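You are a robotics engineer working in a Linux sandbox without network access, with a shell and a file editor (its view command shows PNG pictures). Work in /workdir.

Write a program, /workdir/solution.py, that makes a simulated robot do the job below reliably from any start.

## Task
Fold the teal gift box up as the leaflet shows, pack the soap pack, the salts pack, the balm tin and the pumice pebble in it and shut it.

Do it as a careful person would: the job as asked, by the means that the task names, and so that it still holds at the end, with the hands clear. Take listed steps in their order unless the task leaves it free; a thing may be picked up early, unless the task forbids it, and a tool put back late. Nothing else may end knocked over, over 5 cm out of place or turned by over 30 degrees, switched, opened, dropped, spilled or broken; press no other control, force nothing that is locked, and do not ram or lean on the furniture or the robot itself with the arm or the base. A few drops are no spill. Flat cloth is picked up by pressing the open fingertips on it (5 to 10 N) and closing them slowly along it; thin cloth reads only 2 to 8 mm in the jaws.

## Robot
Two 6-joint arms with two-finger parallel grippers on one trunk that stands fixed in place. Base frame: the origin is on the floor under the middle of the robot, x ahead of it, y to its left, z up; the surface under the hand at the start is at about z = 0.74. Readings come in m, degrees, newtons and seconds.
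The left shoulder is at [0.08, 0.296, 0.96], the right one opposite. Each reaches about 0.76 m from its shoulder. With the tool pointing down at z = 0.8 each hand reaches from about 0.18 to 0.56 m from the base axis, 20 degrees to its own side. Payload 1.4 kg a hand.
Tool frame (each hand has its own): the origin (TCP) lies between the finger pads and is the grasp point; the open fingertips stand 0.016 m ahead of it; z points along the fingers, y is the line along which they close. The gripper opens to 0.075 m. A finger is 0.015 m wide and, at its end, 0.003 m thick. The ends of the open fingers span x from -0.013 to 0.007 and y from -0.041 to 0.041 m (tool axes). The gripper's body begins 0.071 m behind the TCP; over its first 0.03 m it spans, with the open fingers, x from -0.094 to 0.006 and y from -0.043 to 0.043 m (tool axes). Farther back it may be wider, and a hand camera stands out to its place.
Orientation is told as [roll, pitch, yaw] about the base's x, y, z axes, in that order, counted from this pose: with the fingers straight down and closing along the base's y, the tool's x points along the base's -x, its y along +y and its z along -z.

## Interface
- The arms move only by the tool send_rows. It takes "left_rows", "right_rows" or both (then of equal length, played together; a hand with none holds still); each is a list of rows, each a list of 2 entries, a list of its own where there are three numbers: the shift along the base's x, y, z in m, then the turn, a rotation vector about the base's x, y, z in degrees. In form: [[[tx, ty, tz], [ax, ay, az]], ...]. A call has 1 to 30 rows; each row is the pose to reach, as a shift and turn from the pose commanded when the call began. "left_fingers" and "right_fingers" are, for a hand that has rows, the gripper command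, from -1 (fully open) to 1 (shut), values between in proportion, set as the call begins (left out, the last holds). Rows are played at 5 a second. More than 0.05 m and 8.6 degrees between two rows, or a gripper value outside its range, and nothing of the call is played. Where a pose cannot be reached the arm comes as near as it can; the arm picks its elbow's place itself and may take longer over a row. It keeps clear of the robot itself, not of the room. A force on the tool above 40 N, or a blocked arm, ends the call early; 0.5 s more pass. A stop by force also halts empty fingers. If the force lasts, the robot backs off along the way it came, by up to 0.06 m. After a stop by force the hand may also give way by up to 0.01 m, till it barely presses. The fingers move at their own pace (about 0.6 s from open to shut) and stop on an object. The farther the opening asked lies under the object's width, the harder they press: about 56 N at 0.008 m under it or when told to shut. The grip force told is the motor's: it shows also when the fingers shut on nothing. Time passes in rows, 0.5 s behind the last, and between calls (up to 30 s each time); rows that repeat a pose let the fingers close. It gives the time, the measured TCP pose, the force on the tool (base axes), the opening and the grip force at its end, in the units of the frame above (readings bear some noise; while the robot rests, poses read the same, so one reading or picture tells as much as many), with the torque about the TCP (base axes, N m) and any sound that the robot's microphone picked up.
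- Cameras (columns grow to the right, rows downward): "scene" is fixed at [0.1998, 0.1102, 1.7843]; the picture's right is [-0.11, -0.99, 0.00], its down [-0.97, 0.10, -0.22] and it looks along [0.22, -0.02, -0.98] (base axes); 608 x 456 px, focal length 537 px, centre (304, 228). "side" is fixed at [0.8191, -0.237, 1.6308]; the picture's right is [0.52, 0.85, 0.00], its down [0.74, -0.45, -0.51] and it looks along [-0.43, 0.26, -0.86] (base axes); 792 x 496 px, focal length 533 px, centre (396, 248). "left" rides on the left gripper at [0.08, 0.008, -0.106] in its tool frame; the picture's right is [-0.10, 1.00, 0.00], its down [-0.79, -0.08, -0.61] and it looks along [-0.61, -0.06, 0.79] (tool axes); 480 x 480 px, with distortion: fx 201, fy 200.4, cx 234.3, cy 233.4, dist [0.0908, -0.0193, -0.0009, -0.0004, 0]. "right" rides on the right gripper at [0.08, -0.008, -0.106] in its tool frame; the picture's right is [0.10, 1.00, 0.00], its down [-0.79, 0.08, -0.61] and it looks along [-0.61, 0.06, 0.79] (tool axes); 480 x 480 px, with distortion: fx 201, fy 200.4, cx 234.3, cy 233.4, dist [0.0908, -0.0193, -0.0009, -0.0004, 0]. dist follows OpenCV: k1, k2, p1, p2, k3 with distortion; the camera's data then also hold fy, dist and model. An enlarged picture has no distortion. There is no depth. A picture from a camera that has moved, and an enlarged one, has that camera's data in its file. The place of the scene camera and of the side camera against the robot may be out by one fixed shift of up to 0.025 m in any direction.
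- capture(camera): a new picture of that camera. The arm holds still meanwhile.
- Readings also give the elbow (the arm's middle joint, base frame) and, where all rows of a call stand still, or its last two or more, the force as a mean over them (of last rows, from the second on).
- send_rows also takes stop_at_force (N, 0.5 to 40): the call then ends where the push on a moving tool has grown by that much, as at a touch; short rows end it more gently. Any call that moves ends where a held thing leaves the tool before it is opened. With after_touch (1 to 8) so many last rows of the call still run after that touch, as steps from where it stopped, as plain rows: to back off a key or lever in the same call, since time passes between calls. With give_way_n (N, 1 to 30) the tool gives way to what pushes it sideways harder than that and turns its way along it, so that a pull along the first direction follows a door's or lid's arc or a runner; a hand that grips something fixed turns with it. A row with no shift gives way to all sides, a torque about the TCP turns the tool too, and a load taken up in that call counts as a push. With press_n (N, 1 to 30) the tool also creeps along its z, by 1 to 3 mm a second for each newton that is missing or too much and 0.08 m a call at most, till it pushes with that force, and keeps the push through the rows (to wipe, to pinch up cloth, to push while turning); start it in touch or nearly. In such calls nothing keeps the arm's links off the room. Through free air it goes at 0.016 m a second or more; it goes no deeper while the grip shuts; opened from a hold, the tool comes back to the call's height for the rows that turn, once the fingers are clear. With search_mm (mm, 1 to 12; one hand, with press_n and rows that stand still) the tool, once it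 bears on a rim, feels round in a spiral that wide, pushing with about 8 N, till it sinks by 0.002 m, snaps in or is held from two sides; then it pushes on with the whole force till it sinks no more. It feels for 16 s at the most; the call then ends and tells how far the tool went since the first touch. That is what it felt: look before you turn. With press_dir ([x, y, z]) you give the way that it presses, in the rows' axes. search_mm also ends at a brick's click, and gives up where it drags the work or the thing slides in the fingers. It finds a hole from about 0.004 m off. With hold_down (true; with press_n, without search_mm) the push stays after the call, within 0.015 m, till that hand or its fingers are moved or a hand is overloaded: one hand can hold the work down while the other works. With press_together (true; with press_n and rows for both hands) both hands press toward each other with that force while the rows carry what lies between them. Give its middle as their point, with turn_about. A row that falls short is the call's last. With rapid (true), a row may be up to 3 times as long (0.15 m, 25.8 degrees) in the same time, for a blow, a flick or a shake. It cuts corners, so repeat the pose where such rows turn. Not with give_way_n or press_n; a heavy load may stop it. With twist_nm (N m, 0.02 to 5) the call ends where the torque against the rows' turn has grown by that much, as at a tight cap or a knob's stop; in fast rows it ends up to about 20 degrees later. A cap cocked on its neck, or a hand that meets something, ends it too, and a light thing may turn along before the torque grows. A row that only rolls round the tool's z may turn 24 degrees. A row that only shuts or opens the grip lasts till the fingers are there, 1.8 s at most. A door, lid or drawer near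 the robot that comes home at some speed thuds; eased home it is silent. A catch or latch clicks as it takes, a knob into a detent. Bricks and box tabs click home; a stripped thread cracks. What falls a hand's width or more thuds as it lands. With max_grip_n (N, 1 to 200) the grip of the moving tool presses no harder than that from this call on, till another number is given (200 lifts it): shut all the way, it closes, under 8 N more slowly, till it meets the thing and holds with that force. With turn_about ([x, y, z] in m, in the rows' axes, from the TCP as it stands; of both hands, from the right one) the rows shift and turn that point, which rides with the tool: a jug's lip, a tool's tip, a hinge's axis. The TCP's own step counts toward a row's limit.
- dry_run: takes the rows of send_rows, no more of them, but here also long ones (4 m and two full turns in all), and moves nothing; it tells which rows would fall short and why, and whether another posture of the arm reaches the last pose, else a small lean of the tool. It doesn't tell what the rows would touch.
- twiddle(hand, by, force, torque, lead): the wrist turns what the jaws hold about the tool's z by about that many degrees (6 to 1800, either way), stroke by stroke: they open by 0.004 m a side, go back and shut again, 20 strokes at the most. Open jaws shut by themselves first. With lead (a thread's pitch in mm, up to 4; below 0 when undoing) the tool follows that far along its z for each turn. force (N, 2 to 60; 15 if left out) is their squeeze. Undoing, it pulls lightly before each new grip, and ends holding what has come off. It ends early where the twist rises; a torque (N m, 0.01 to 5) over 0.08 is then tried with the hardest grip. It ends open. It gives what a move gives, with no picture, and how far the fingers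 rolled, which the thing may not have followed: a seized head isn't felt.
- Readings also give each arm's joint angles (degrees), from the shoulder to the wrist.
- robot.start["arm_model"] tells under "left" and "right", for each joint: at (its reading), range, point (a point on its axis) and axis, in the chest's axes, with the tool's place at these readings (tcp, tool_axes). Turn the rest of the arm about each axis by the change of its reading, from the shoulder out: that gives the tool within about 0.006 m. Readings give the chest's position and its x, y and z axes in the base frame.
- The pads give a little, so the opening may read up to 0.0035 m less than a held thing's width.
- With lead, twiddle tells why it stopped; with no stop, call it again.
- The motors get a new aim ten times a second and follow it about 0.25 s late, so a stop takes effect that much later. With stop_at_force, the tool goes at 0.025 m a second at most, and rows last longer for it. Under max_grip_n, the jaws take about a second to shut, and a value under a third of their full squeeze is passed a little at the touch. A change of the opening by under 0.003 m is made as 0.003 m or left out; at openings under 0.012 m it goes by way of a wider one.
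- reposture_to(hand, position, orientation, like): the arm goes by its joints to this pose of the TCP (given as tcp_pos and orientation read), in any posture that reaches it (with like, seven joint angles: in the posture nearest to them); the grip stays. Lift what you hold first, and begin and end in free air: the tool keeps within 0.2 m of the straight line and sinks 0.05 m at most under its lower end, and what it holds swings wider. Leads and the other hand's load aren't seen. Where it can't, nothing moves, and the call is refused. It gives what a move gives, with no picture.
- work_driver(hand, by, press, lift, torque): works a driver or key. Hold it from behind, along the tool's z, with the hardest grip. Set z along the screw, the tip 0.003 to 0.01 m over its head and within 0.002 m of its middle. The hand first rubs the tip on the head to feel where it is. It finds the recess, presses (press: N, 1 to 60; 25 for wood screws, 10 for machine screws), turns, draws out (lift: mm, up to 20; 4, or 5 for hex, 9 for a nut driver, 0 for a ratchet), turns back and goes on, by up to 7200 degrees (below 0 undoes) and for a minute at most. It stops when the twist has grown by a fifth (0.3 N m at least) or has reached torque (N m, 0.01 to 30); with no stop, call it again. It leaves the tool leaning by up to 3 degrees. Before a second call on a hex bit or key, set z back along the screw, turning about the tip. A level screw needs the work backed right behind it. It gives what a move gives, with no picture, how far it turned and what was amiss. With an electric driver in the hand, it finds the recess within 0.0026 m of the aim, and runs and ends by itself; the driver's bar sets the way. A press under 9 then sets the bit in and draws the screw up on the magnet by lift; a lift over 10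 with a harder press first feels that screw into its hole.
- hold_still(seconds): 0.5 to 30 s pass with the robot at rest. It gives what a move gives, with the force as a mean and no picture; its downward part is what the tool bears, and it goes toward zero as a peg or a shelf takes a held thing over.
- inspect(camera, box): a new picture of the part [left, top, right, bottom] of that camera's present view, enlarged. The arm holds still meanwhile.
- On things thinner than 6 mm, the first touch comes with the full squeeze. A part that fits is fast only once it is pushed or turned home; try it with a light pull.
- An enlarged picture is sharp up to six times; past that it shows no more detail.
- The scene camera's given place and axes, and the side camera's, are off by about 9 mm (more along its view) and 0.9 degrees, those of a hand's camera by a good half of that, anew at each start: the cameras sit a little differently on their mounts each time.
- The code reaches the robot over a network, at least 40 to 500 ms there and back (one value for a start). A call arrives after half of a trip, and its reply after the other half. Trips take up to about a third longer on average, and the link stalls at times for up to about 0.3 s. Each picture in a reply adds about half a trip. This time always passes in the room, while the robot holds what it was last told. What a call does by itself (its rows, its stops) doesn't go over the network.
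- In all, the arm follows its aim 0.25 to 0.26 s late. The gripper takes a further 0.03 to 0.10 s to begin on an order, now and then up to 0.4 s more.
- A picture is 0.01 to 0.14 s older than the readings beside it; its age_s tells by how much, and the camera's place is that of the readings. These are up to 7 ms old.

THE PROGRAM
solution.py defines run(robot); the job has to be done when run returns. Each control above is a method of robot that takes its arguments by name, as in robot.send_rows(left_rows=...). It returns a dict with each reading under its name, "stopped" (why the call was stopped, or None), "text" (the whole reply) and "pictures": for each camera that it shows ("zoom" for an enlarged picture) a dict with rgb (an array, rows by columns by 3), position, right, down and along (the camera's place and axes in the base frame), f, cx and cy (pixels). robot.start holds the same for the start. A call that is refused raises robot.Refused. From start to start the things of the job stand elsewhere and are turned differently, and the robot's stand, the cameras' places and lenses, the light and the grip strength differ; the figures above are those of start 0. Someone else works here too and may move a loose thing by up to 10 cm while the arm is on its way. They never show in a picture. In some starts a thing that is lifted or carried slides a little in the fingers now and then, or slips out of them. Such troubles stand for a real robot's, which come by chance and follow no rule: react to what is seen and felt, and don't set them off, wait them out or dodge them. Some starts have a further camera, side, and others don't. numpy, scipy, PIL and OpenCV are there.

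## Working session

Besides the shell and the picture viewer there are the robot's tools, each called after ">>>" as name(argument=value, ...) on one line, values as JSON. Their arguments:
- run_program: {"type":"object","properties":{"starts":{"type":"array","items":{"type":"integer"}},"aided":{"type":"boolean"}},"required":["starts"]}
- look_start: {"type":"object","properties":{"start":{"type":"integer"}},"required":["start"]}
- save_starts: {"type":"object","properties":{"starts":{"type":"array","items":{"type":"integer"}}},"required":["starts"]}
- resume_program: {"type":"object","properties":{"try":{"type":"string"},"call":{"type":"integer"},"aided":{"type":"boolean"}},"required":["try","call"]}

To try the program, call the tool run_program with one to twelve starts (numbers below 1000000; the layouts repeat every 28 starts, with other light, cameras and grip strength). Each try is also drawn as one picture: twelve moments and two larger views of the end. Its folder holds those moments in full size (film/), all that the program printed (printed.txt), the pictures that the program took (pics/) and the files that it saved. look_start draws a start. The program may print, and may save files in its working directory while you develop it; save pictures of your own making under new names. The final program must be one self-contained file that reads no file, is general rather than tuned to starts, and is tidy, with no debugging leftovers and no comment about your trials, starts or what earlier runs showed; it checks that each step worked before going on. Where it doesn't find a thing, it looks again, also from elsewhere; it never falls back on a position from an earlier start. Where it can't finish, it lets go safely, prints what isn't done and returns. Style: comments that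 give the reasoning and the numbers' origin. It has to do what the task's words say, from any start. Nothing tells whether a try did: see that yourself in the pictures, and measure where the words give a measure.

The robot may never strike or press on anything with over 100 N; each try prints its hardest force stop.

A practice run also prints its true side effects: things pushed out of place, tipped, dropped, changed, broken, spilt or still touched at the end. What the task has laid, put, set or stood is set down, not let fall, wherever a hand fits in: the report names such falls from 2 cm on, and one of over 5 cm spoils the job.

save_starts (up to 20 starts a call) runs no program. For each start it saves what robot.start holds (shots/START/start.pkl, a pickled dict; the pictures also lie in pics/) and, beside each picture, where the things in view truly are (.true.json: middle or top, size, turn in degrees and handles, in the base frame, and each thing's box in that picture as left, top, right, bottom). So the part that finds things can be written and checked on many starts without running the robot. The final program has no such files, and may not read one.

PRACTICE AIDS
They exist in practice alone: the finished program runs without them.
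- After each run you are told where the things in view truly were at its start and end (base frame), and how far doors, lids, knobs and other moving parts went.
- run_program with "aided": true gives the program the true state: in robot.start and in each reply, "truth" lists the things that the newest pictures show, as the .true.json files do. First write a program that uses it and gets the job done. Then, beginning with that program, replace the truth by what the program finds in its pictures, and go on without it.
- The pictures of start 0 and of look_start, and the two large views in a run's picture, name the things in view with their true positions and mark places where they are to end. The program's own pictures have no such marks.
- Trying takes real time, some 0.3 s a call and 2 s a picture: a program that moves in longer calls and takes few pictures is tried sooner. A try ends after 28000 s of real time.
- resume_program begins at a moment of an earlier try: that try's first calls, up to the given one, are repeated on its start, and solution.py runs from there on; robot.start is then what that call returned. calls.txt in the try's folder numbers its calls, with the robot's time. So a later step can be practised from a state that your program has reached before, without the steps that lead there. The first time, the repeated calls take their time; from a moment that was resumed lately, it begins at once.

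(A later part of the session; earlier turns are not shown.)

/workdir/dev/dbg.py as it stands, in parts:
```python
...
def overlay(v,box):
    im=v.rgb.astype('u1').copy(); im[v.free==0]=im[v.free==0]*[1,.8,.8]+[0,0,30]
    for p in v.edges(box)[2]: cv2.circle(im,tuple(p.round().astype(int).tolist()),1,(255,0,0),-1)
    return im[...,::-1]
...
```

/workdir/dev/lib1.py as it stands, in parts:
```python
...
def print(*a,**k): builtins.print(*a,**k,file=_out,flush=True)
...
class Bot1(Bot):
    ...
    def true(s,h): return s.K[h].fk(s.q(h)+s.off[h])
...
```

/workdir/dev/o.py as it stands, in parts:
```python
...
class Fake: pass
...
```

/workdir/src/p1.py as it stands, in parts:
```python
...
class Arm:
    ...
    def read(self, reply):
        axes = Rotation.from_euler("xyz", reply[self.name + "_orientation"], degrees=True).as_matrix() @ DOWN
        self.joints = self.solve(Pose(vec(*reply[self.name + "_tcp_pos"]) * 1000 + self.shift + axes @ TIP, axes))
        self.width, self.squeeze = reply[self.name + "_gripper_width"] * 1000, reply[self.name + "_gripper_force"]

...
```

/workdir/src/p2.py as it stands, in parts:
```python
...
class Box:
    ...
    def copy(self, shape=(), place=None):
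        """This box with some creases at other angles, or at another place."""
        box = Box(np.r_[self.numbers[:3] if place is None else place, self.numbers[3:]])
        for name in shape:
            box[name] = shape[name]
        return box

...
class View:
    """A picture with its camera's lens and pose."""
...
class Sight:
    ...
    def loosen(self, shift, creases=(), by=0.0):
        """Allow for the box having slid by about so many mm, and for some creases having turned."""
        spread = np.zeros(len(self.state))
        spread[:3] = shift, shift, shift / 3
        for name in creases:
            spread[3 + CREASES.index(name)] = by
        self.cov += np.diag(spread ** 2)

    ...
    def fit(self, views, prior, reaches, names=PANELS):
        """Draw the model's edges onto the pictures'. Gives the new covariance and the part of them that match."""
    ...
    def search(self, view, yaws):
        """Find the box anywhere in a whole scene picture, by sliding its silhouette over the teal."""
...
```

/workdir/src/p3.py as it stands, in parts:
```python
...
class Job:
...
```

```bash
cd /workdir; sed -n 560,1120p src/p3.py | head -c 29000
```

```text
            if self.clamp(arm, flap.by_faces(90, pace=0.2)):
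                tip(flap, "grasp")  #D
                return
            tip(flap, "NO grasp")  #D
            flap.steep = min(flap.angle + 4, 32)
            self.let_go(flap, range(0, int(flap.steep), 3))
        raise GiveUp(f"the {flap.name} slips out of the jaws")

    def let_go(self, flap, angles=range(36, 64, 3), *moved):
        self.go(flap.arm, raised(flap.arm.pose, 0), width=OPEN, wait=1)
        self.go(flap.arm, raised(flap.by_faces(90), 45))
        ears = [shapes(name, range(-40, 5, 4)) for name in CREASES if PANELS[name].parent == flap.name]
        there = self.look(flap.arm, 8, [*moved, shapes(flap.name, angles), *ears])
        note("free B%s" % berr())  #D
        return there

    def fold_flap(self, name, most, least):
        """Fold a flap well past upright, so that it springs back to about there."""
        self.start_flap(name)
        for _ in range(3):
            flap = self.suit(lambda box: self.plan_fold(name, box, most), most - 7, name)
            self.park(self.motion.other(flap.arm))
            self.seize(flap)
            # Past 135 degrees a side's ears meet the walls and must bend back, which takes some pressing.
            self.go(flap.arm, *[flap.by_faces(angle, np.interp(angle, (130, 145), (2, 12)) if "side" in name else 8, 0.15)
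                                for angle in np.linspace(90, 90 + flap.last, 10)], wait=2)
            if most > 130:
                self.dwell()
            tip(flap, "over")  #D
            self.go(flap.arm, *[flap.by_faces(angle) for angle in np.linspace(90 + flap.last, 90, 5)])
            self.let_go(flap, (90 + flap.last) * np.linspace(0.42, 0.62, 11))
            if flap.angle > least:
                return flap
        raise GiveUp(f"the {name} does not stay up")

    def flatten(self, name, least):
        """Fold a flap nearly flat, farther than a hand can turn it: the inner tip pins the card just beyond the
        flap's reach, and the outer tip closes over it. That tip stays far from the crease, where it needs less
        force than the inner one's friction holds."""
        for narrow in (15, 12, 12, 12):  # which folds it to about 158 and 165 degrees
            if self.box[name] < 54:
                self.fold_flap(name, 124, 54)
            flap = self.suit(lambda box: self.plan_flap(name, box), 48, name)
            arm, inside, top = flap.arm, flap.length + 2, min(flap.last, 40)
            self.park(self.motion.other(arm))
            self.hover(flap)
            start = flap.straddle(6, OPEN, 20, inside)
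            self.sink(arm, raised(start, 60), raised(start, 40), width=OPEN)
            self.go(arm, *landing(start))
            for width, rocks in ((56, (18, 24, 30)), (44, (top,)), (26, (top,)), (narrow, (top, 3 * narrow - 10))):
                self.go(arm, *[flap.straddle(rock, width, 20, inside) for rock in rocks], width=width, squeeze=20, wait=2)
            tip(flap, "flat")  #D
            self.dwell()
            self.go(arm, raised(arm.goal, 0), raised(arm.goal, 65, 0.4))
            self.go(arm, arm.goal, width=OPEN)
            self.look(arm, 5, [shapes(name, range(30, 130, 3))])
            note("flattened B%s" % berr())  #D
            if flap.angle > least:
                return
        if flap.angle < least - 8:
            raise GiveUp(f"the {name} does not stay folded")

    # --------------------------------------------------------------------------------------------- ears

    def plan_hold(self, arm, box, work, spots, rocks):
        """Where to press on the box, clear of the poses in which the other hand will work: (room, spot, axes)."""
        other = self.motion.other(arm)
        others = np.vstack([other.balls(q + other.wound(q, pose.load), 40) for pose in work for q in [other.solve(pose)]])
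        others, obstacles, plans = others[others[:, 3] > 10], self.obstacles(box), []
        for spot, yaw, lean, rock in itertools.product(spots, range(0, 360, 30), (0, -12, 15, 28), rocks):
            axes = turn(EX * rock) @ turn(heading(yaw + 90) * lean) @ tool_axes(-EZ, heading(yaw))
            pose = box.pose(vec(*spot, CARD + 1), axes)
            room = min(self.room(arm, pressing(pose, 12), 0, obstacles, others), 25)
            if room > 0:
                room = min(room, arm.comfort([raised(pose, 60)]))
            plans.append((room - 0.05 * abs(lean), vec(*spot, CARD + 1), axes))
        return max(plans, key=lambda plan: plan[0])

    def hold(self, arm, work, spots, rocks=(0,), press=12):
        """Pin the box to the table with a hand's closed fingertips."""
        room, spot, axes = self.plan_hold(arm, self.box, work, spots, rocks)
        note("hold %s %s z%s x%s %.0f" % (arm.name, spot[:2], axes[:, 2], axes[:, 0], room), room < 5 or VERBOSE)  #D
        self.pin(arm, lambda: self.box.pose(spot, axes), press)

    def ear_pose(self, box, name, angle, facing, lean, upright=True):
        """An ear between the pads, from above, with its side so far short of upright that it clears the floor."""
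        panel = PANELS[name]
        up = PANELS[panel.parent].out
        held = box.copy({panel.parent: 88 if "far" in name else 85, name: angle})
        grip = panel.crease + up * 6 + panel.out * (37 + 7 * facing)  # the pads must not reach over the hinge
        pose = held.on(name, grip, turn(EZ * lean) @ tool_axes(-up, panel.out * facing))
        return pose if upright else pose._replace(p=box.on(name, grip, DOWN).p)

    def plan_ear(self, name, box, most):
        """The arm and grip with which the wrist can roll an ear farthest."""
        plans, obstacles = [], self.obstacles(box, [name]) - [0, 0, 0, 8]  # the fingers may brush the side
        nearer = self.left if "front" in name else self.right
        for arm, facing, lean in itertools.product(self.arms, (1, -1), (0, 15, -15, 30, -30)):
            def free(angle, above=0):
                pose = self.ear_pose(box, name, angle, facing, lean, not above)
                return self.room(arm, raised(pose, above), CARD, obstacles) > 1 and arm.solve(pose)[2] > 38

            top = max(itertools.takewhile(free, np.linspace(box[name], most, 16) if free(box[name], 35) else []), default=0)
            plans.append((top + 3 * (arm is nearer) - abs(lean) / 3, (top, arm, facing, lean)))
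        return max(plans, key=lambda plan: plan[0])

    def turn_ear(self, name, most):
        """Fold an ear in and over to the given angle, from which it springs back to a little over half of it."""
        reached, side = 0, PANELS[name].parent
        for _ in range(5):
            top, arm, *grip = self.suit(lambda box: self.plan_ear(name, box, most), min(reached + 90, most - 9), name)
            helper, first = self.motion.other(arm), self.box[name]
            note("ear %s %s %s top %.0f" % (name, arm.name, grip, top))  #D
            G["top"] = top  #D

            def poses(*ends):
                return [self.ear_pose(self.box, name, angle, *grip) for angle in np.linspace(*ends, 2 + int(np.ptp(ends) / 11))]

            def over(height, pace=0.7):
                return raised(self.ear_pose(self.box, name, self.box[name], *grip, False), height, pace)

            stiff = first < 15  # till its crease has given, the ear would turn the whole box along
            if stiff:
                spots = itertools.product((-60, 0, 60), (115, 170) if helper is self.left else (-220, -275))
                self.hold(helper, poses(first, 40)[::2], spots)
            else:
                self.park(helper)
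            self.approach(arm, lambda: over(35), 44)
            self.sink(arm, over(30), over(5))
            gripped = self.clamp(arm, poses(self.box[name], top)[0])
            where(arm, "grip")  #D
            if stiff and gripped:
                first = 40
                self.go(arm, *poses(self.box[name], first))
                self.park(helper)
            if gripped:
                self.go(arm, *poses(first, top), wait=2)
                if top > most - 14:
                    self.dwell()
                where(arm, "over")  #D
                self.go(arm, *poses(top, 0.6 * top + 5))
            self.go(arm, raised(arm.pose, 0), width=30, wait=1)
            self.go(arm, raised(arm.goal, 45))
            angles = top * np.linspace(0.35, 0.63, 12) if gripped else range(-32, 100, 4)
            self.look(arm, 8, [shapes(name, angles), shapes(side, range(74, 96, 3))])
            note("ear B%s" % berr())  #D
            if self.box[name] > 0.55 * top - 12:
                reached = top
            if reached > most - 14:
                return
        raise GiveUp(f"the {name} does not stay folded in")

    # -------------------------------------------------------------------------------------------- front

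    def pin(self, arm, aim, press):
        """Pin the box to the table with a hand's closed fingertips."""
        self.park(self.motion.other(arm))
        self.approach(arm, lambda: raised(aim(), 50), 0)
        arm.pin = pressing(aim(), press)
        self.go(arm, *landing(arm.pin))

    def plan_roll(self, box):
        front = Front(box)
        left = [front.lifted(0), front.lifted(60, 3), front.thumb(175, 60, OPEN, -45), front.thumb(93, 15, 10),
                front.ridge(84, 50, 30)]
        right = [front.brace(-20, -20, CARD, 0), front.brace(32, 62, CARD)]
        return min(self.left.comfort(left), self.right.comfort(right)), front

    def lift_front(self, front):
        """Break the front wall's crease by pulling on the inner wall, so that a fingertip gets under the wall."""
        arm = front.flap.arm = self.left
        self.seize(front.flap)
        self.go(arm, *[front.lifted(angle, 4 if angle < 20 else 2) for angle in np.linspace(0, 54, 7)], wait=5)
        where(arm, "front up")  #D
        self.go(arm, front.lifted(44), front.lifted(30))
        self.go(arm, raised(arm.pose, 0), width=OPEN, wait=1)
        self.go(arm, arm.goal._replace(p=arm.goal.p - 45 * arm.goal.R[:, 2]),
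                self.box.pose(vec(0, 135, 105), front.flap.axes(-20)), front.thumb(175, 60, OPEN, -45))
        rests = itertools.product(range(0, 50, 5), range(55, 100, 7))
        return self.look(arm, 5, [[{"front wall": a, "inner wall": b} for a, b in rests]])

    def gather_front(self, front):
        """The outer fingertip pushes the front wall upright. The inner one then hangs over the inner wall, and
        folds it down over the ears as the jaws close and the hand rocks upright, till all three are pinched."""
        arm, thumb = self.left, front.thumb
        self.approach(arm, lambda: thumb(175, 60, OPEN, -45))
        where(arm, "rest")  #D
        self.go(arm, *[thumb(y, z, OPEN, -45, push)
                       for y, z, push in ((175, 10, 0), (135, 10, 0), (118, 24, 3), (107, 31, 5), (90, 33, 6))], wait=1)
        self.go(arm, thumb(90, 33, 50, -45, 6), width=50, wait=1)
        self.go(arm, thumb(90, 33, 30, -42, 6, 2), width=30, wait=1)
        where(arm, "B2")  #D
        self.go(arm, thumb(90, 33, 30, -20, 5, 5), thumb(90, 31, 30, 0, 4, 6), thumb(90, 22, 30, 0, 3, 8), wait=1)
        self.go(arm, thumb(90, 15, 17, 0, 1, 7), width=17, wait=2)
        self.go(arm, thumb(88, 15, 10, 0, 0, 6), width=0, squeeze=50, wait=5)
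        where(arm, "D")  #D
        return 2 * CARD < arm.width < 4 * CARD

    def latch_front(self, front):
        """The pinched roll leans inward, with its tabs above the slots. The right hand takes over, one tip against
        the inner wall and the other pinning the floor, and the left one presses the ridge down."""
        arm, helper = self.left, self.right
        arm.pin = pressing(arm.pose, 8)
        self.go(arm, arm.pin)
        wall = self.box.from_base(arm.pose.p)[1]
        self.release(helper)
        self.go(helper, raised(helper.goal, 20))
        self.go(helper, front.brace(32, wall - 50, 14), front.brace(32, wall - 22, 10, push=2), width=front.BRACE, wait=2)
        foot = self.box.from_base(helper.pose.p - helper.pose.R[:, 1] * front.BRACE / 2)[1]
        helper.pin = front.brace(32, foot, CARD, push=3, press=14)
        self.go(helper, front.brace(32, foot, -3, push=2.5), front.brace(32, foot, CARD, push=3, press=7), helper.pin, wait=1)
        where(helper, "stop")  #D
        wall = self.box.from_base(arm.pose.p)[1]
        self.release(arm)
        self.go(arm, raised(arm.goal, 60, 0.4), front.ridge(wall, 78))
        self.go(arm, front.ridge(wall - 2, 72), width=0, wait=3)
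        self.go(arm, *landing(front.ridge(wall - 2, 54, 8)))
        for press in (15, 22, 27, 32, 37):  # the tabs click at about 20 N, and are fully home at 35
            on = self.go(arm, front.ridge(wall - 3, 51, press), wait=2)
            where(arm, "press %d" % press)  #D
            if not on or arm.pose.p[2] < TABLE + 25:
                break
        self.go(arm, front.ridge(wall - 3, 53, 8))
        self.release(helper)
        self.go(helper, front.brace(32, foot - 50, 25))
        self.release(arm)
        self.go(arm, raised(arm.goal, 30))

    def roll_front(self):
        """Raise the front wall, and roll the inner wall over the ears till its tabs click into the floor's slots."""
        creases = "front wall", "wall top", "inner wall"
        for attempt in range(6):
            front, clicks = self.suit(self.plan_roll, 5, "front wall"), self.motion.clicks
            self.pin(self.right, lambda: front.brace(-20, -20, CARD, 0), 22)
            if self.box["front wall"] < 20 and not (self.lift_front(front) and self.box["front wall"] >= 20):
                continue
            if self.gather_front(front):
                self.latch_front(front)
            else:
                self.release(self.left)
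                self.go(self.left, self.left.goal, width=OPEN, wait=1)
            self.stand_clear()
            rests = [(90, 90, 90), *itertools.product(range(30, 70, 6), (5, 35), range(60, 100, 8))]
            self.look(None, 10, [[dict(zip(creases, angles)) for angles in rests]])
            note("rolled B%s" % berr())  #D
            if self.box["front wall"] > 78 and (self.motion.clicks > clicks or attempt > 0):
                self.sight.fix([*creases, *(end + part for end in ("far", "near") for part in (" side", " front ear"))])
                return
        raise GiveUp("the inner wall's tabs do not go into their slots")

    # ---------------------------------------------------------------------------------------------- lid

    def lift_lid(self, top, rock):
        """Swing back wall and lid up as one by the lid flap, while the left hand pins the box, and lower them again:
        the wall can't stay up before the lid is shut."""
        def way(box):
            return [flap.by_faces(90 + (rock - top) * part, box=box.copy({"back wall": top * part, "lid": 0}))
                    for part in np.linspace(0, 1, 12)]

        def plan(box):
            work = way(box)[::-5]
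            return min(self.right.comfort(work), self.plan_hold(self.left, box, work, spots, rocks)[0]), work

        self.start_flap("lid flap")
        flap = Flap(self.box, "lid flap", self.right, 0, 1, 28)  # only a leaning wrist gets that high
        spots, rocks = list(itertools.product((-30, 0, 30), (-20, 0))), (0, -15, -30)
        self.hold(self.left, self.suit(plan, 2, "lid"), spots, rocks)
        self.seize(flap)
        self.go(self.right, *way(self.box), wait=5)
        where(self.right, "lifted"); snap((0, -100, 80), 500)  #D
        self.go(self.right, *way(self.box)[::-1], wait=2)
        self.let_go(flap, range(10, 64, 3), shapes("back wall", range(0, 40, 2)))
        self.release(self.left)

    def plan_shut(self, box):
        """The box must also stand clear of the things before they are packed, for they'd shift if it were carried."""
        lid = Lid(box)
        right = [lid.ramp(8), lid.ramp(60), lid.ramp(90), lid.touch(90, 28, 150), lid.touch(90, 90, 90, 8)]
        left = [lid.wall(0), lid.wall(50), lid.horn(60, 8), lid.horn(30)]
        return min(self.right.comfort(right), self.left.comfort(left), self.berth(box) / 2 - 10), lid

    def raise_lid(self, lid):
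        """While the left hand holds the box, the right one slips under the lid's end and lifts it past upright."""
        arm, helper = self.right, self.left
        self.park(arm)
        self.approach(helper, lambda: lid.wall(45), 36)
        self.sink(helper, lid.wall(35), lid.wall(5))
        self.go(helper, lid.wall(0), width=0, squeeze=30, wait=3)
        helper.pin = pressing(lid.wall(0), 5)
        where(helper, "pinched")  #D

        def under(y, above=0.0):
            gap = lid.point(self.box["back wall"], self.box["lid"], 174)[2] - TABLE
            return Pose(self.box.to_base(vec(0, y, np.clip(gap / 2, 6, 20) + above)), lid.ramp(0).R, pace=0.2)

        self.approach(arm, lambda: under(-345, 55), 0)
        self.sink(arm, under(-335, 35), under(-335, 10))
        self.go(arm, under(-328), under(-300), wait=1)
        where(arm, "under")  #D
        self.go(arm, *map(lid.ramp, range(13, 91, 7)))
        where(arm, "up")  #D
        self.go(arm, *[lid.touch(90, angle, 150) for angle in (7, 14, 21, 28, 28, 12)])
        where(arm, "broken")  #D
        self.release(helper)
        self.go(helper, lid.wall(45))
        self.lay_horn(lid)
        self.go(arm, *[lid.touch(96, angle, 85) for angle in range(11, 60, 6)])

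    def lay_horn(self, lid):
        """The left fingers press on the front wall, so that the box doesn't slide away under the right hand's push."""
        self.sink(self.left, raised(lid.horn(60), 40), raised(lid.horn(60), 18), width=0)
        self.left.pin = lid.horn(60, 8)
        self.go(self.left, *landing(self.left.pin), wait=1)
        where(self.left, "horn")  #D

    def straighten_back(self, lid):
        """Under a lid that has sprung open, the back wall is pushed upright first, or the wings would meet the ears."""
        def crease(wall, behind=0.0, above=-8.0):
            pose = lid.touch(wall, angle, 0)
            return pose._replace(p=pose.p + self.box.axes @ vec(0, -behind, above))

        angle = self.box["lid"]
        self.approach(self.left, lambda: raised(lid.horn(60), 50), 0)
        self.lay_horn(lid)
        self.approach(self.right, lambda: crease(self.box["back wall"], 45, 30), 0)
        self.go(self.right, crease(self.box["back wall"], 20), crease(100), lid.touch(100, angle, 15), lid.touch(98, angle + 5, 85))
        where(self.right, "straight")  #D

    def tuck_flap(self, lid):
        """With the lid ajar, the left fingers lever its flap in past the front wall, and the right hand presses till
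        the flap's edge slides down their back. If it doesn't, the lid is let up again, so as not to bend the flap."""
        arm, helper = self.right, self.left
        self.go(arm, lid.touch(96, 59, 85), lid.touch(96, 64, 85), wait=1)
        where(arm, "ajar")  #D
        self.go(helper, lid.horn(45, 7), lid.horn(30, 5))
        for rock, angle, press in ((22, 72, 2), (16, 78, 5), (13, 78, 8), (12, 78, 11), (11, 78, 15)):
            helper.pin = lid.horn(rock, 3)
            self.motion.move({arm: [lid.touch(94, angle, 85, press)], helper: [helper.pin]}, wait=2)
            where(arm, "flap %d" % press)  #D
            if arm.pose.p[2] < lid.point(90, 79, 85)[2]:
                helper.pin = None
                self.go(helper, lid.horn(25), raised(lid.horn(30, back=20), 3, 0.2), lid.horn(35, back=60))
                return True
        where(helper, "STUCK"); snap((0, 50, 50), 300)  #D
        self.go(arm, lid.touch(96, 64, 85), lid.touch(96, 53, 85))
        self.release(helper)
        self.go(helper, lid.horn(50))
        self.lay_horn(lid)
        return False

    def shut(self):
        """Shut the lid. What keeps it down is its flap, which springs against the front wall's inside."""
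        arm, lid = self.right, Lid(self.box)
        for _ in range(3):
            if self.box["back wall"] + self.box["lid"] < 70:
                self.raise_lid(lid)
            else:
                self.straighten_back(lid)
            if any(self.tuck_flap(lid) for _ in range(2)):
                self.go(arm, lid.touch(100, 82, 90, 6), wait=2)
                self.park(self.left)
                where(arm, "home")  #D
                self.dwell()
            self.stand_clear()
            self.dwell()
            where(arm, "end"); snap((0, 0, 50), 400); log(G["an"])  #D
            rests = [(90, 90), *itertools.product(range(5, 90, 7), range(0, 80, 7))]
            self.look(None, 10, [[{"back wall": a, "lid": b} for a, b in rests], shapes("lid flap", range(30, 100, 6))])
            note("looked %.2f" % self.sight.matched); log(self.box.numbers.round())  #D
            if self.box["back wall"] + self.box["lid"] > 172:
                return
        raise GiveUp("the lid does not stay shut")

    # ------------------------------------------------------------------------------------------ packing

    def grip(self, place, yaw, lean):
        """A thing between the pads, with the fingertips 5 mm above what it lies on."""
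        axes = turn(EZ * yaw) @ turn(EY * lean) @ tool_axes(-EZ, EX)
        return Pose(place + EZ * 12 + axes @ vec(4, 0, 7), axes)

    def opening(self, name, thing):
        """In the box, the jaws have less room."""
        return THINGS[name][1] + 15 if self.margin(name, thing) > -30 else OPEN

    def margin(self, name, thing):
        """By how much a thing keeps within its own quarter of the floor, and clear of the lid's wings and flap."""
        length, width = THINGS[name]
        yaw = 0 if length == width else thing.yaw - self.box.numbers[2]
        half = np.abs(turn(EZ * yaw)[:2, :2]) @ (length, width) / 2
        middle = self.box.from_base(thing.place)[:2] * np.sign(SPOTS[name])
        return min(*(middle - half + 1), *((89, 72) - middle - half))

    def plan_pack(self, name, thing, arms):
        """Which arm takes a thing across its width, and which way round it sets it down: (room, plan)."""
        plans, spot = [], self.box.to_base(vec(*SPOTS[name], CARD))
        obstacles, card = self.obstacles(self.box, [name]), self.obstacles(self.box, THINGS)
        turns = range(0, 360, 30 if name == "balm tin" else 180)
        for arm, lean in itertools.product(arms, (0, 15, 30, 42)):
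            def best(place, yaws, width, balls):
                rooms = [min(self.room(arm, self.grip(place, yaw, lean), width, balls) + 5,
                             arm.comfort([raised(self.grip(place, yaw, lean), 75)])) for yaw in yaws]
                return max(rooms), yaws[np.argmax(rooms)]

            here, take = best(thing.place, [thing.yaw + each for each in turns], self.opening(name, thing), obstacles)
            there, put = best(spot, [self.box.numbers[2] + each for each in (0, 180)], THINGS[name][1] + 10, card)
            merit = min(here, 8) + min(there, 3) - 0.1 * lean - 0.002 * norm(thing.place - arm.base)
            plans.append((merit, (arm, lean, take, put)))
        return max(plans, key=lambda plan: plan[0])

    def pick(self, name, thing):
        """Take a thing, after finding it again from above: it may have been moved. Gives the plan, or None."""
        arm, lean, yaw, put = self.plan_pack(name, thing, self.arms)[1]
        self.travel(arm, raised(self.grip(thing.place, yaw, lean), 85))
        view = self.sight.take(arm.name)
        arm.trim()
        self.sight.update([view])
        near = [each for each in find_things(view, thing.place[:2], (110, 110), 1.5, thing.place[2] > TABLE).values()
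                if norm(each.place - thing.place) < 22]
        keep([view], self); seen({name: near[0]} if near else {})  #D
        if not near:  # the scene camera's word will do, if it still sees the thing there
            self.travel(arm, self.rest_pose(arm))
            self.take_stock()
            near = [each for each in self.things.values() if norm(each.place - thing.place) < 6]
            if not near:
                return None
            self.travel(arm, raised(self.grip(thing.place, yaw, lean), 70))
        if name != "balm tin":
            yaw += (near[0].yaw - thing.yaw + 90) % 180 - 90
        pose = self.grip(near[0].place, yaw, lean)
        self.sink(arm, raised(pose, 55), raised(pose, 30), width=self.opening(name, thing))
        self.go(arm, raised(pose, 24, 0.1), raised(pose, 0, 0.2), wait=1)
        if arm.pose.p[2] < pose.p[2] + 10:  # else a finger stands on something
            self.go(arm, pose, width=0, squeeze=GENTLE, wait=6)
        where(arm, "took")  #D
        return arm, lean, put

    def pack(self, name):
        """Move a thing to its spot in the box, as low as what lies between allows. False if it didn't get there."""
        def held():
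            return arm.width > THING_HEIGHT - 6 and arm.squeeze > GENTLE / 3

        def spot(aside=0.0):
            return self.grip(self.box.to_base(vec(*SPOTS[name], CARD) * vec(1 + aside, 1, 1)), yaw, lean)

        plan = self.pick(name, self.things[name])
        if plan is None:
            return False
        arm, lean, yaw = plan
        obstacles, start, poses = self.obstacles(self.box, [name]), arm.goal, []
        for part in np.linspace(0, 1, 16):  # the wrist turns the way round that its joints can go
            axes = arm.chain(arm.solve(start) * (1 - part) + arm.solve(spot()) * part)[0].R
            place = start.p + (spot().p - start.p) * part
            near = obstacles[norm(obstacles[:, :2] - place[:2]) < 85]
            top = max((near[:, 2] + near[:, 3]).max(initial=0), TABLE)
            poses.append(Pose(vec(*place[:2], top + 18), self.grip(place, atan2(axes[1, 0], axes[0, 0]), lean).R))
        done = False
        if held() and self.go(arm, *poses, wait=1) and held() and self.look(None, 2):
            where(arm, "brought")  #D
            for aside in (0, 0.2, 0.4):  # a thing that has slid in the jaws may come down on its neighbour
                self.sink(arm, raised(spot(aside), 52, 0.3), raised(spot(aside), 30))
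                self.go(arm, raised(spot(aside), 24, 0.1), raised(spot(aside), -2, 0.12), wait=1)
                done = held() and arm.pose.p[2] < spot().p[2] + 14
                where(arm, "put")  #D
                if done or not held():
                    break
        if held() and not done:  # back to where it lay
            self.travel(arm, raised(start, 40), None)
            self.go(arm, raised(start, -2, 0.15), wait=1)
        self.go(arm, raised(arm.pose, 0), width=min(max(arm.width, THINGS[name][1]) + 10, OPEN), wait=2)
        self.go(arm, raised(arm.goal, 30, 0.3), raised(arm.goal, 60))
        return done

    def take_stock(self):
        """Find the things on the table, and those on the card: in the box, or fallen onto the lid."""
        self.survey()
        self.look(None, 2)
        view = self.sight.take("scene", self.box.outlines())
        strays, self.things = self.things, find_things(view, self.box.to_base(EY * -110)[:2], (190, 260), 1.5, True)
        for name, thing in sorted(strays.items(), key=lambda item: item[0] in self.things):
            # One that has fallen on its back may look like another.
            names = [each for each in (name, *THINGS) if each not in self.things]
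            self.things.update(dict.fromkeys(names[:1], thing))
        seen(self.things); note(" ".join("%s:%.0f" % (n[:2], self.margin(n, t)) for n, t in self.things.items()))  #D

    def look_around(self):
        """Look for the missing things with the hands' cameras, and failing that, under the lid."""
        known = len(self.things)
        for arm in self.arms:
            for x, y in ((270, 480), (420, 340), (400, 130)):
                self.travel(arm, Pose(vec(x, y * arm.side, 920), DOWN))
                for name, thing in find_things(self.sight.take(arm.name), arm.pose.p[:2], (220, 200), 2).items():
                    if all(norm(thing.place - other.place) > 35 for other in self.things.values()):
                        self.things.setdefault(name, thing)
            self.park(arm)
        note("looked around"); seen(self.things)  #D
        if len(self.things) == known and self.box.origin[1] < 130:
            self.carry(self.box.numbers[:3] + vec(0, 45, 0))
            self.take_stock()

    def pack_all(self):
        """Set each thing down in the box, and again if it then lies in the way of another or of the lid."""
        tries, packed, carries = dict.fromkeys(THINGS, 0), set(), 0
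        self.suit(self.plan_shut, 8, "lid")
        for _ in range(16):
            self.take_stock()
            packed -= {name for name, thing in self.things.items() if self.margin(name, thing) < -min(2 * tries[name], 8)}
            if len(packed) == len(THINGS):
                return
            if not set(self.things) - packed or len(self.things) < len(THINGS) and not any(tries.values()):
                self.look_around()
            if carries < 3 and self.plan_shut(self.box)
```

View /workdir/runs/089_start34/pics/004_scene.png

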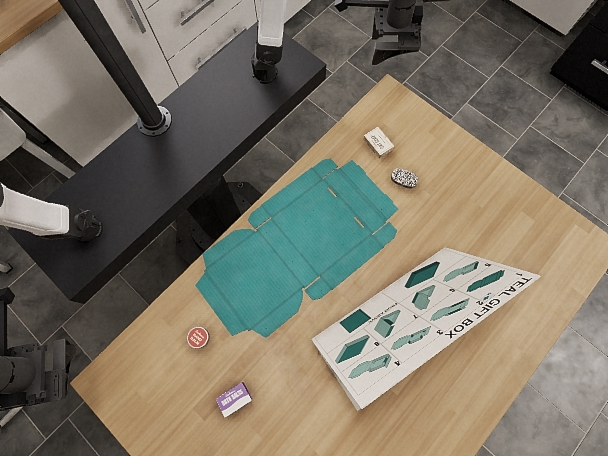

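```bash
cd /workdir; sed -n '/def pack_all/,$p' src/p3.py; cat dev/o.py dev/dbg.py dev/main.py b.sh; cat runs/089_start34/pics/004_scene.json; ls shots | tr '\n' ' '
```

```text
    def pack_all(self):
        """Set each thing down in the box, and again if it then lies in the way of another or of the lid."""
        tries, packed, carries = dict.fromkeys(THINGS, 0), set(), 0
        self.suit(self.plan_shut, 8, "lid")
        for _ in range(16):
            self.take_stock()
            packed -= {name for name, thing in self.things.items() if self.margin(name, thing) < -min(2 * tries[name], 8)}
            if len(packed) == len(THINGS):
                return
            if not set(self.things) - packed or len(self.things) < len(THINGS) and not any(tries.values()):
                self.look_around()
            if carries < 3 and self.plan_shut(self.box)[0] < (-6 if packed else 4):
                carries += 1
                self.suit(self.plan_shut, 8, "lid")
                continue

            def urgency(name):
                thing = self.things[name]
                return self.plan_pack(name, thing, self.arms)[0] + 30 * (thing.place[2] > TABLE) - 8 * tries[name]

            name = max(set(self.things) - packed, key=urgency, default=None)
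            if name:
                note("pack %s %.0f" % (name, urgency(name)))  #D
                tries[name] += 1
                if self.pack(name):
                    packed.add(name)
                    G.setdefault("packed", set()).add(name)  #D
        raise GiveUp("not packed: " + ", ".join(sorted(set(THINGS) - packed)))

    # ---------------------------------------------------------------------------------------- all of it

    def steps(self):
        """The leaflet's steps. Each crease is folded to the angle from which it springs back to where it is wanted:
        sides and ears to upright, the wings a little past it so that they clear the sides, and the lid flap short
        of it so that it grips."""
        ends = "far", "near"
        return [("find the blank and the things", lambda: (self.find_blank(), self.survey())),
                *[(f"fold the {end} side up", lambda end=end: self.fold_flap(end + " side", 148, 80))
                  for end in ends[::-1]],  # the wrist swings low over the far side as it folds the near one
                ("turn the front ears in", lambda: [self.turn_ear(end + " front ear", 146) for end in ends]),
                ("turn the back ears in", lambda: [self.turn_ear(end + " back ear", 157) for end in ends]),
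                ("crease the inner wall", lambda: self.fold_flap("inner wall", 150, 72)),
                ("roll the front wall into its slots", self.roll_front),
                ("fold the back wall up", lambda: self.lift_lid(88, 0)),
                *[(f"fold the {end} wing", lambda end=end: self.flatten(end + " wing", 87)) for end in ends],
                ("fold the lid flap", lambda: self.fold_flap("lid flap", 120, 54)),
                ("pack the four things", self.pack_all),
                ("shut the lid", self.shut)]


def run(robot):
    job = Job(robot)
    steps = job.steps()
    try:
        while steps:
            steps[0][1]()
            del steps[0]
        print("The box is folded, packed and shut.")
    except (GiveUp, robot.Refused) as trouble:
        print(f"Stopped: {trouble}. Not done: {'; '.join(words for words, _ in steps)}.")
        with contextlib.suppress(GiveUp, robot.Refused):
            job.stand_clear()
import pickle,time,sys,os
for f in ('src/p1','src/p2','src/p3','dev/dbg'):
    if os.path.exists(f'/workdir/{f}.py'): exec(compile(open(f'/workdir/{f}.py').read(),f'/workdir/{f}.py','exec'))
class Fake: pass
r=Fake(); r.start=pickle.load(open('/workdir/shots/0/start.pkl','rb')); m=Motion(r)
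VERBOSE=False
np.set_printoptions(precision=1,suppress=True,linewidth=200)
def truebox(r):
    T={t['name']:t for t in r.get('truth') or []}; b=T.get('teal gift box')
    an={k[14:].replace('left','far').replace('right','near').replace('lid wing','wing'):t['now'] for k,t in T.items() if 'now' in t}
    return (vec(b['centre'][0]*1000,b['centre'][1]*1000,b['yaw']%360-180) if b else None),an
def overlay(v,box):
    im=v.rgb.astype('u1').copy(); im[v.free==0]=im[v.free==0]*[1,.8,.8]+[0,0,30]
    for p in v.edges(box)[2]: cv2.circle(im,tuple(p.round().astype(int).tolist()),1,(255,0,0),-1)
    return im[...,::-1]
import sys,builtins,pickle,base64,traceback,os
G={'out':None,'n':0,'last':None,'an':{},'tb':None,'T':{}}
def log(*a):
    if G['out'] is None: G['out']=open('out.txt','w')
    builtins.print(*a,file=G['out'],flush=True)
AB={n:''.join(w[0] for w in n.split()) for n in CREASES}; AB['far wing']='fW'; AB['near wing']='nW'
def angs(box=None):
    box=box or G['job'].box
    return ' '.join('%s%s/%.0f'%(AB[n],'%.0f'%G['an'][n] if n in G['an'] else '?',box[n]) for n in CREASES if (abs(G['an'].get(n,0))>2 or abs(box[n])>3) and G.setdefault('pr',{}).get(n)!=(k:=(round(G["an"].get(n,0)/(1 if n in("wall top","inner wall") else 3)),round(box[n]/3))) and not G['pr'].update({n:k}))
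def note(s,on=True):
    if on and G['last']: log(G['n'],s,angs())
def tip(f,tag):
    a=f.arm; P=a.pose; b=f.box; y=P.R[:,1]@b.axes; y*=np.sign(y@f.out); I=b.from_base(P.p)-y*a.width/2-f.crease-[0,0,1.5]
    note('%s w%.0f g%.0f t%.0f I(%.0f %.0f)%s'%(tag,a.width,G['last'][a.name+'_gripper_force'],np.degrees(np.arcsin(y[2])),I@f.out,I[2],' B%s'%berr() if tag=='free' else ''))
def where(a,tag):
    b=G['job'].box; note('%s %s p%s e%s w%.1f g%.0f F%s B%s'%(tag,a.name[0],b.from_base(a.pose.p).round().astype(int),((a.pose.p-a.goal.p)@b.axes).round().astype(int),a.width,G['last'][a.name+'_gripper_force'],(vec(*G['last'][a.name+'_contact_force'])@b.axes).round().astype(int),None if G['tb'] is None else (G['tb']-b.numbers[:3]).round().astype(int)))
def keep(vs,job): cv2.imwrite('v%03d.jpg'%G['n'],np.hstack([cv2.resize(o:=overlay(v,job.box),(o.shape[1]*480//o.shape[0],480),interpolation=cv2.INTER_AREA) for v in vs]))
def berr(): return None if G['tb'] is None else (G['tb']-G['job'].box.numbers[:3]).round().astype(int)
def seen(f): note('things '+' '.join('%s%s'%(n[:2],(np.r_[t.place[:2]-vec(*G['T'][n]['centre'][:2])*1000,(t.yaw-G['T'][n]['yaw']+90)%180-90] if n in G['T'] else np.r_[t.place[:2],t.yaw]).round().astype(int)) for n,t in f.items()))
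def snap(p=(0,0,25),size=400,cam=None):
    cams=G['cams']; cam=cam or ('side' if 'side' in cams else 'scene'); c=cams[cam]; d=G['job'].box.to_base(vec(*p))/1000-c['position']; z=d@c['along']
    u=d@c['right']/z*c['f']+c['cx']; v=d@c['down']/z*c['f']+c['cy']; k=size/2000/z*c['f']
    try: cv2.imwrite('s%03d.jpg'%G['n'],G['spy'].inspect(camera=cam,box=[int(b) for b in (max(0,u-k),max(0,v-k*.7),min(2*c['cx'],u+k),min(2*c['cy'],v+k*.7))])['pictures']['zoom']['rgb'][...,::-1])
    except Exception as e: log('snap',e)
def track_log(tracks):
    with open('track.txt','a') as f:
        for a in tracks: builtins.print([x.name for x in traceback.extract_stack() if x.name not in('go','move','play','track_log')][-1],G['n'],a.side,abs(a.load).sum(),*np.r_[a.aim,a.command-a.aim,a.joints-a.aim,a.sense].round(2),file=f)
class Spy:
    def __init__(s,r): s._r=r; s.start=r.start; s.Refused=r.Refused
    def __getattr__(s,k):
        if k.startswith('_'): raise AttributeError(k)
        def g(**kw):
            G['n']+=1; r=getattr(s._r,k)(**kw)
            if r.get('truth'):
                tb,an=truebox(r); G['an']=an; G['tb']=tb; G['T'].update({t['name']:t for t in r['truth']})
            if k=='send_rows':
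                G['last']=r
                for l in r['text'].split('\n'):
                    if not l.startswith(('left_','right_','chest','clock','truth','stops so')) and 'joints allow' not in l: log('  >>',G['n'],l.replace('(the readings are from after the stop)','').replace('; the commanded pose is now the measured one','').replace('approached as far as the arm can','').replace('the force on the tool passed its limit at','').replace('stopped in ','').replace(' hand)',')').replace('the held thing left the tool','lost').replace('the arm would meet','').replace('the arm was ','')[:110])
            return r
        return g
def mark(name):
    j=G['job']; S=j.sight
    d=dict(n=G['n'],cams=G['cams'],state=S.state,cov=S.cov,mounts=S.mounts,tm=S.told_mounts,bent=S.bent,arms=[{k:v for k,v in a.__dict__.items() if k not in('offset','shift','pin')} for a in j.arms],job={k:v for k,v in j.__dict__.items() if k not in('motion','left','right','arms','sight','box')},last={k:v for k,v in G['last'].items() if k not in('truth','text','pictures')})
    d['job']['things']={n:tuple(t) for n,t in j.things.items()}
    pickle.dump(d,open(f'mark_{name}.pkl','wb')); log('MARK',name,G['n'],'T%.0f'%G['last']['clock'],j.box.numbers[:3].round())
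def restore(d,spy):
    spy.start=dict(d['last'],pictures={k:dict(c,rgb=np.zeros(c['shape'],'u1')) for k,c in d['cams'].items()}); j=G['job']=Job(spy); S=j.sight
    S.state[:]=d['state']; S.cov=d['cov']; S.mounts=d['mounts']; S.told_mounts=d.get('tm'); S.bent=d.get('bent',set()); j.__dict__.update(d['job']); G.update(n=d['n'],cams=d['cams'],last=d['last'])
    j.things={n:Sighting(*t) for n,t in j.things.items()}
    for a,x in zip(j.arms,d['arms']): a.__dict__.update(x)
    return j
def run(robot):
    spy=G['spy']=Spy(robot)
    if 'STATE' in globals(): j=restore(pickle.loads(base64.b64decode(STATE)),spy)
    else:
        j=G['job']=Job(spy); G['last']=robot.start; G['cams']={n:dict({k:v for k,v in c.items() if k!='rgb'},shape=c['rgb'].shape) for n,c in robot.start['pictures'].items()}
    try: main(j)
    except Exception: log(traceback.format_exc()[-500:] if sys.exc_info()[0]!=GiveUp else 'GIVEUP %s'%sys.exc_info()[1])
def main(j):
    for k,(w,f) in zip('abcdefghijklm',j.steps()):
        if getattr(j,'done','')<k<=LAST: f(); j.done=k; mark(k)
LAST='z'
cd /workdir; cat src/p[0-9].py dev/dbg.py dev/${M:-main}.py > solution.py; echo "LAST=\"${L:-z}\"" >> solution.py
if [ -n "$1" ]; then echo "STATE='$(base64 -w0 runs/$1/mark_$2.pkl)'" >> solution.py; grep "MARK $2 " runs/$1/out.txt; fi
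python3 -m py_compile solution.py
{"position": [0.6311, -0.1755, 1.7524], "right": [0.7307, 0.6827, 0.0], "down": [0.6516, -0.6974, -0.2983], "along": [-0.2036, 0.2179, -0.9545], "f": 403.9, "cx": 304.0, "cy": 228.0, "age_s": 0.028}0 1 10 11 12 13 14 15 16 17 18 19 2 20 21 22 23 24 25 26 27 28 29 3 30 31 32 33 34 35 36 37 38 39 4 5 6 7 8 9 
```

```bash
cd /workdir; cat > dev/fb.py <<'E'
exec(open('/workdir/dev/o.py').read())
import json
from PIL import Image
def load(p):
    d=json.load(open(p+'.json')); d['rgb']=np.array(Image.open(p+'.png').convert('RGB')); return d
r=Fake(); r.start=pickle.load(open('/workdir/shots/34/start.pkl','rb')); j=Job(r); S=j.sight
print([t for t in json.load(open('/workdir/shots/34/pics/000_scene.true.json')) if t['name']=='teal gift box'] if 1 else 0)
v=View('scene',load('/workdir/runs/089_start34/pics/004_scene'))
j.box.numbers[:2]=450,0
S.search(v,np.arange(-180,180,6)); print(j.box.numbers[:3])
prior=S.state.copy(); S.loosen(30)
for R in (40,28,18,10,5,5,4,3):
    c,m=S.fit([v],prior,(R,)); print(R,m,j.box.numbers[:3],S.state[41:])
cv2.imwrite('pics/m.png',cv2.resize(overlay(v,j.box),None,fx=2,fy=2))
E
ls shots/34 shots/34/pics; python3 dev/fb.py
```

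```text
shots/34:
pics
start.pkl

shots/34/pics:
000_left.json
000_left.png
000_left.true.json
000_right.json
000_right.png
000_right.true.json
000_scene.json
000_scene.png
000_scene.true.json
000_side.json
000_side.png
000_side.true.jsonTraceback (most recent call last):
  File "/workdir/dev/fb.py", line 7, in <module>
    print([t for t in json.load(open('/workdir/shots/34/pics/000_scene.true.json')) if t['name']=='teal gift box'] if 1 else 0)
                                                                                       ~^^^^^^^^
TypeError: string indices must be integers, not 'str'
```

```bash
cd /workdir; head -c 900 shots/34/pics/000_scene.true.json; echo; sed -i '/^print(\[t for/d' dev/fb.py; python3 dev/fb.py
```

```text
{"time_s": 0.0, "things": [{"name": "teal gift box", "centre": [0.439, 0.111, 0.741], "size": [0.203, 0.183, 0.003], "yaw": 172.0, "tilt": 0, "foot_top_z": [0.74, 0.743], "box": [271, 179, 373, 277]}, {"name": "soap pack", "centre": [0.394, 0.403, 0.751], "size": [0.075, 0.05, 0.022], "yaw": 167.0, "tilt": 0, "foot_top_z": [0.74, 0.762], "box": [363, 127, 394, 158]}, {"name": "teal gift box inside", "top": [0.438, 0.11, 0.743], "size": [0.176, 0.146], "yaw": 172.0}, {"name": "salts pack", "centre": [0.576, -0.344, 0.751], "size": [0.07, 0.046, 0.022], "yaw": 74.0, "tilt": 0, "foot_top_z": [0.74, 0.762], "box": [216, 382, 252, 417]}, {"name": "balm tin", "centre": [0.412, -0.306, 0.75], "size": [0.052, 0.052, 0.021], "yaw": 6.0, "tilt": 0, "foot_top_z": [0.74, 0.761], "box": [187, 326, 210, 349]}, {"name": "pumice pebble", "centre": [0.517, 0.365, 0.751], "size": [0.074, 0.044, 0.022], "y
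[417.6 -62.7 170. ]
40 0.23481781376518218 [414.  -62.3 171.2] [ 0.2 -0.  19.2 -0.2  0.2 -0. ]
28 0.25 [413.6 -62.7 171.3] [ 0.2  0.  20.  -0.2  0.3 -0. ]
18 0.26422764227642276 [412.9 -62.  171. ] [ 0.2 -0.  21.5 -0.2  0.3 -0. ]
10 0.2693877551020408 [412.6 -58.3 170.4] [ 0.2 -0.2 20.1  0.   0.2  0. ]
5 0.24012158054711247 [411.2 -58.3 169. ] [ 0.3 -0.2 16.5  0.1  0.2  0. ]
5 0.25835866261398177 [411.2 -60.6 168.9] [ 0.3 -0.1 12.9  0.1  0.2  0. ]
4 0.24620060790273557 [412.8 -60.5 168.9] [ 0.2 -0.1 11.6  0.1  0.1  0. ]
3 0.24620060790273557 [413.4 -61.2 168.9] [ 0.2 -0.1 12.   0.1  0.1  0. ]
```

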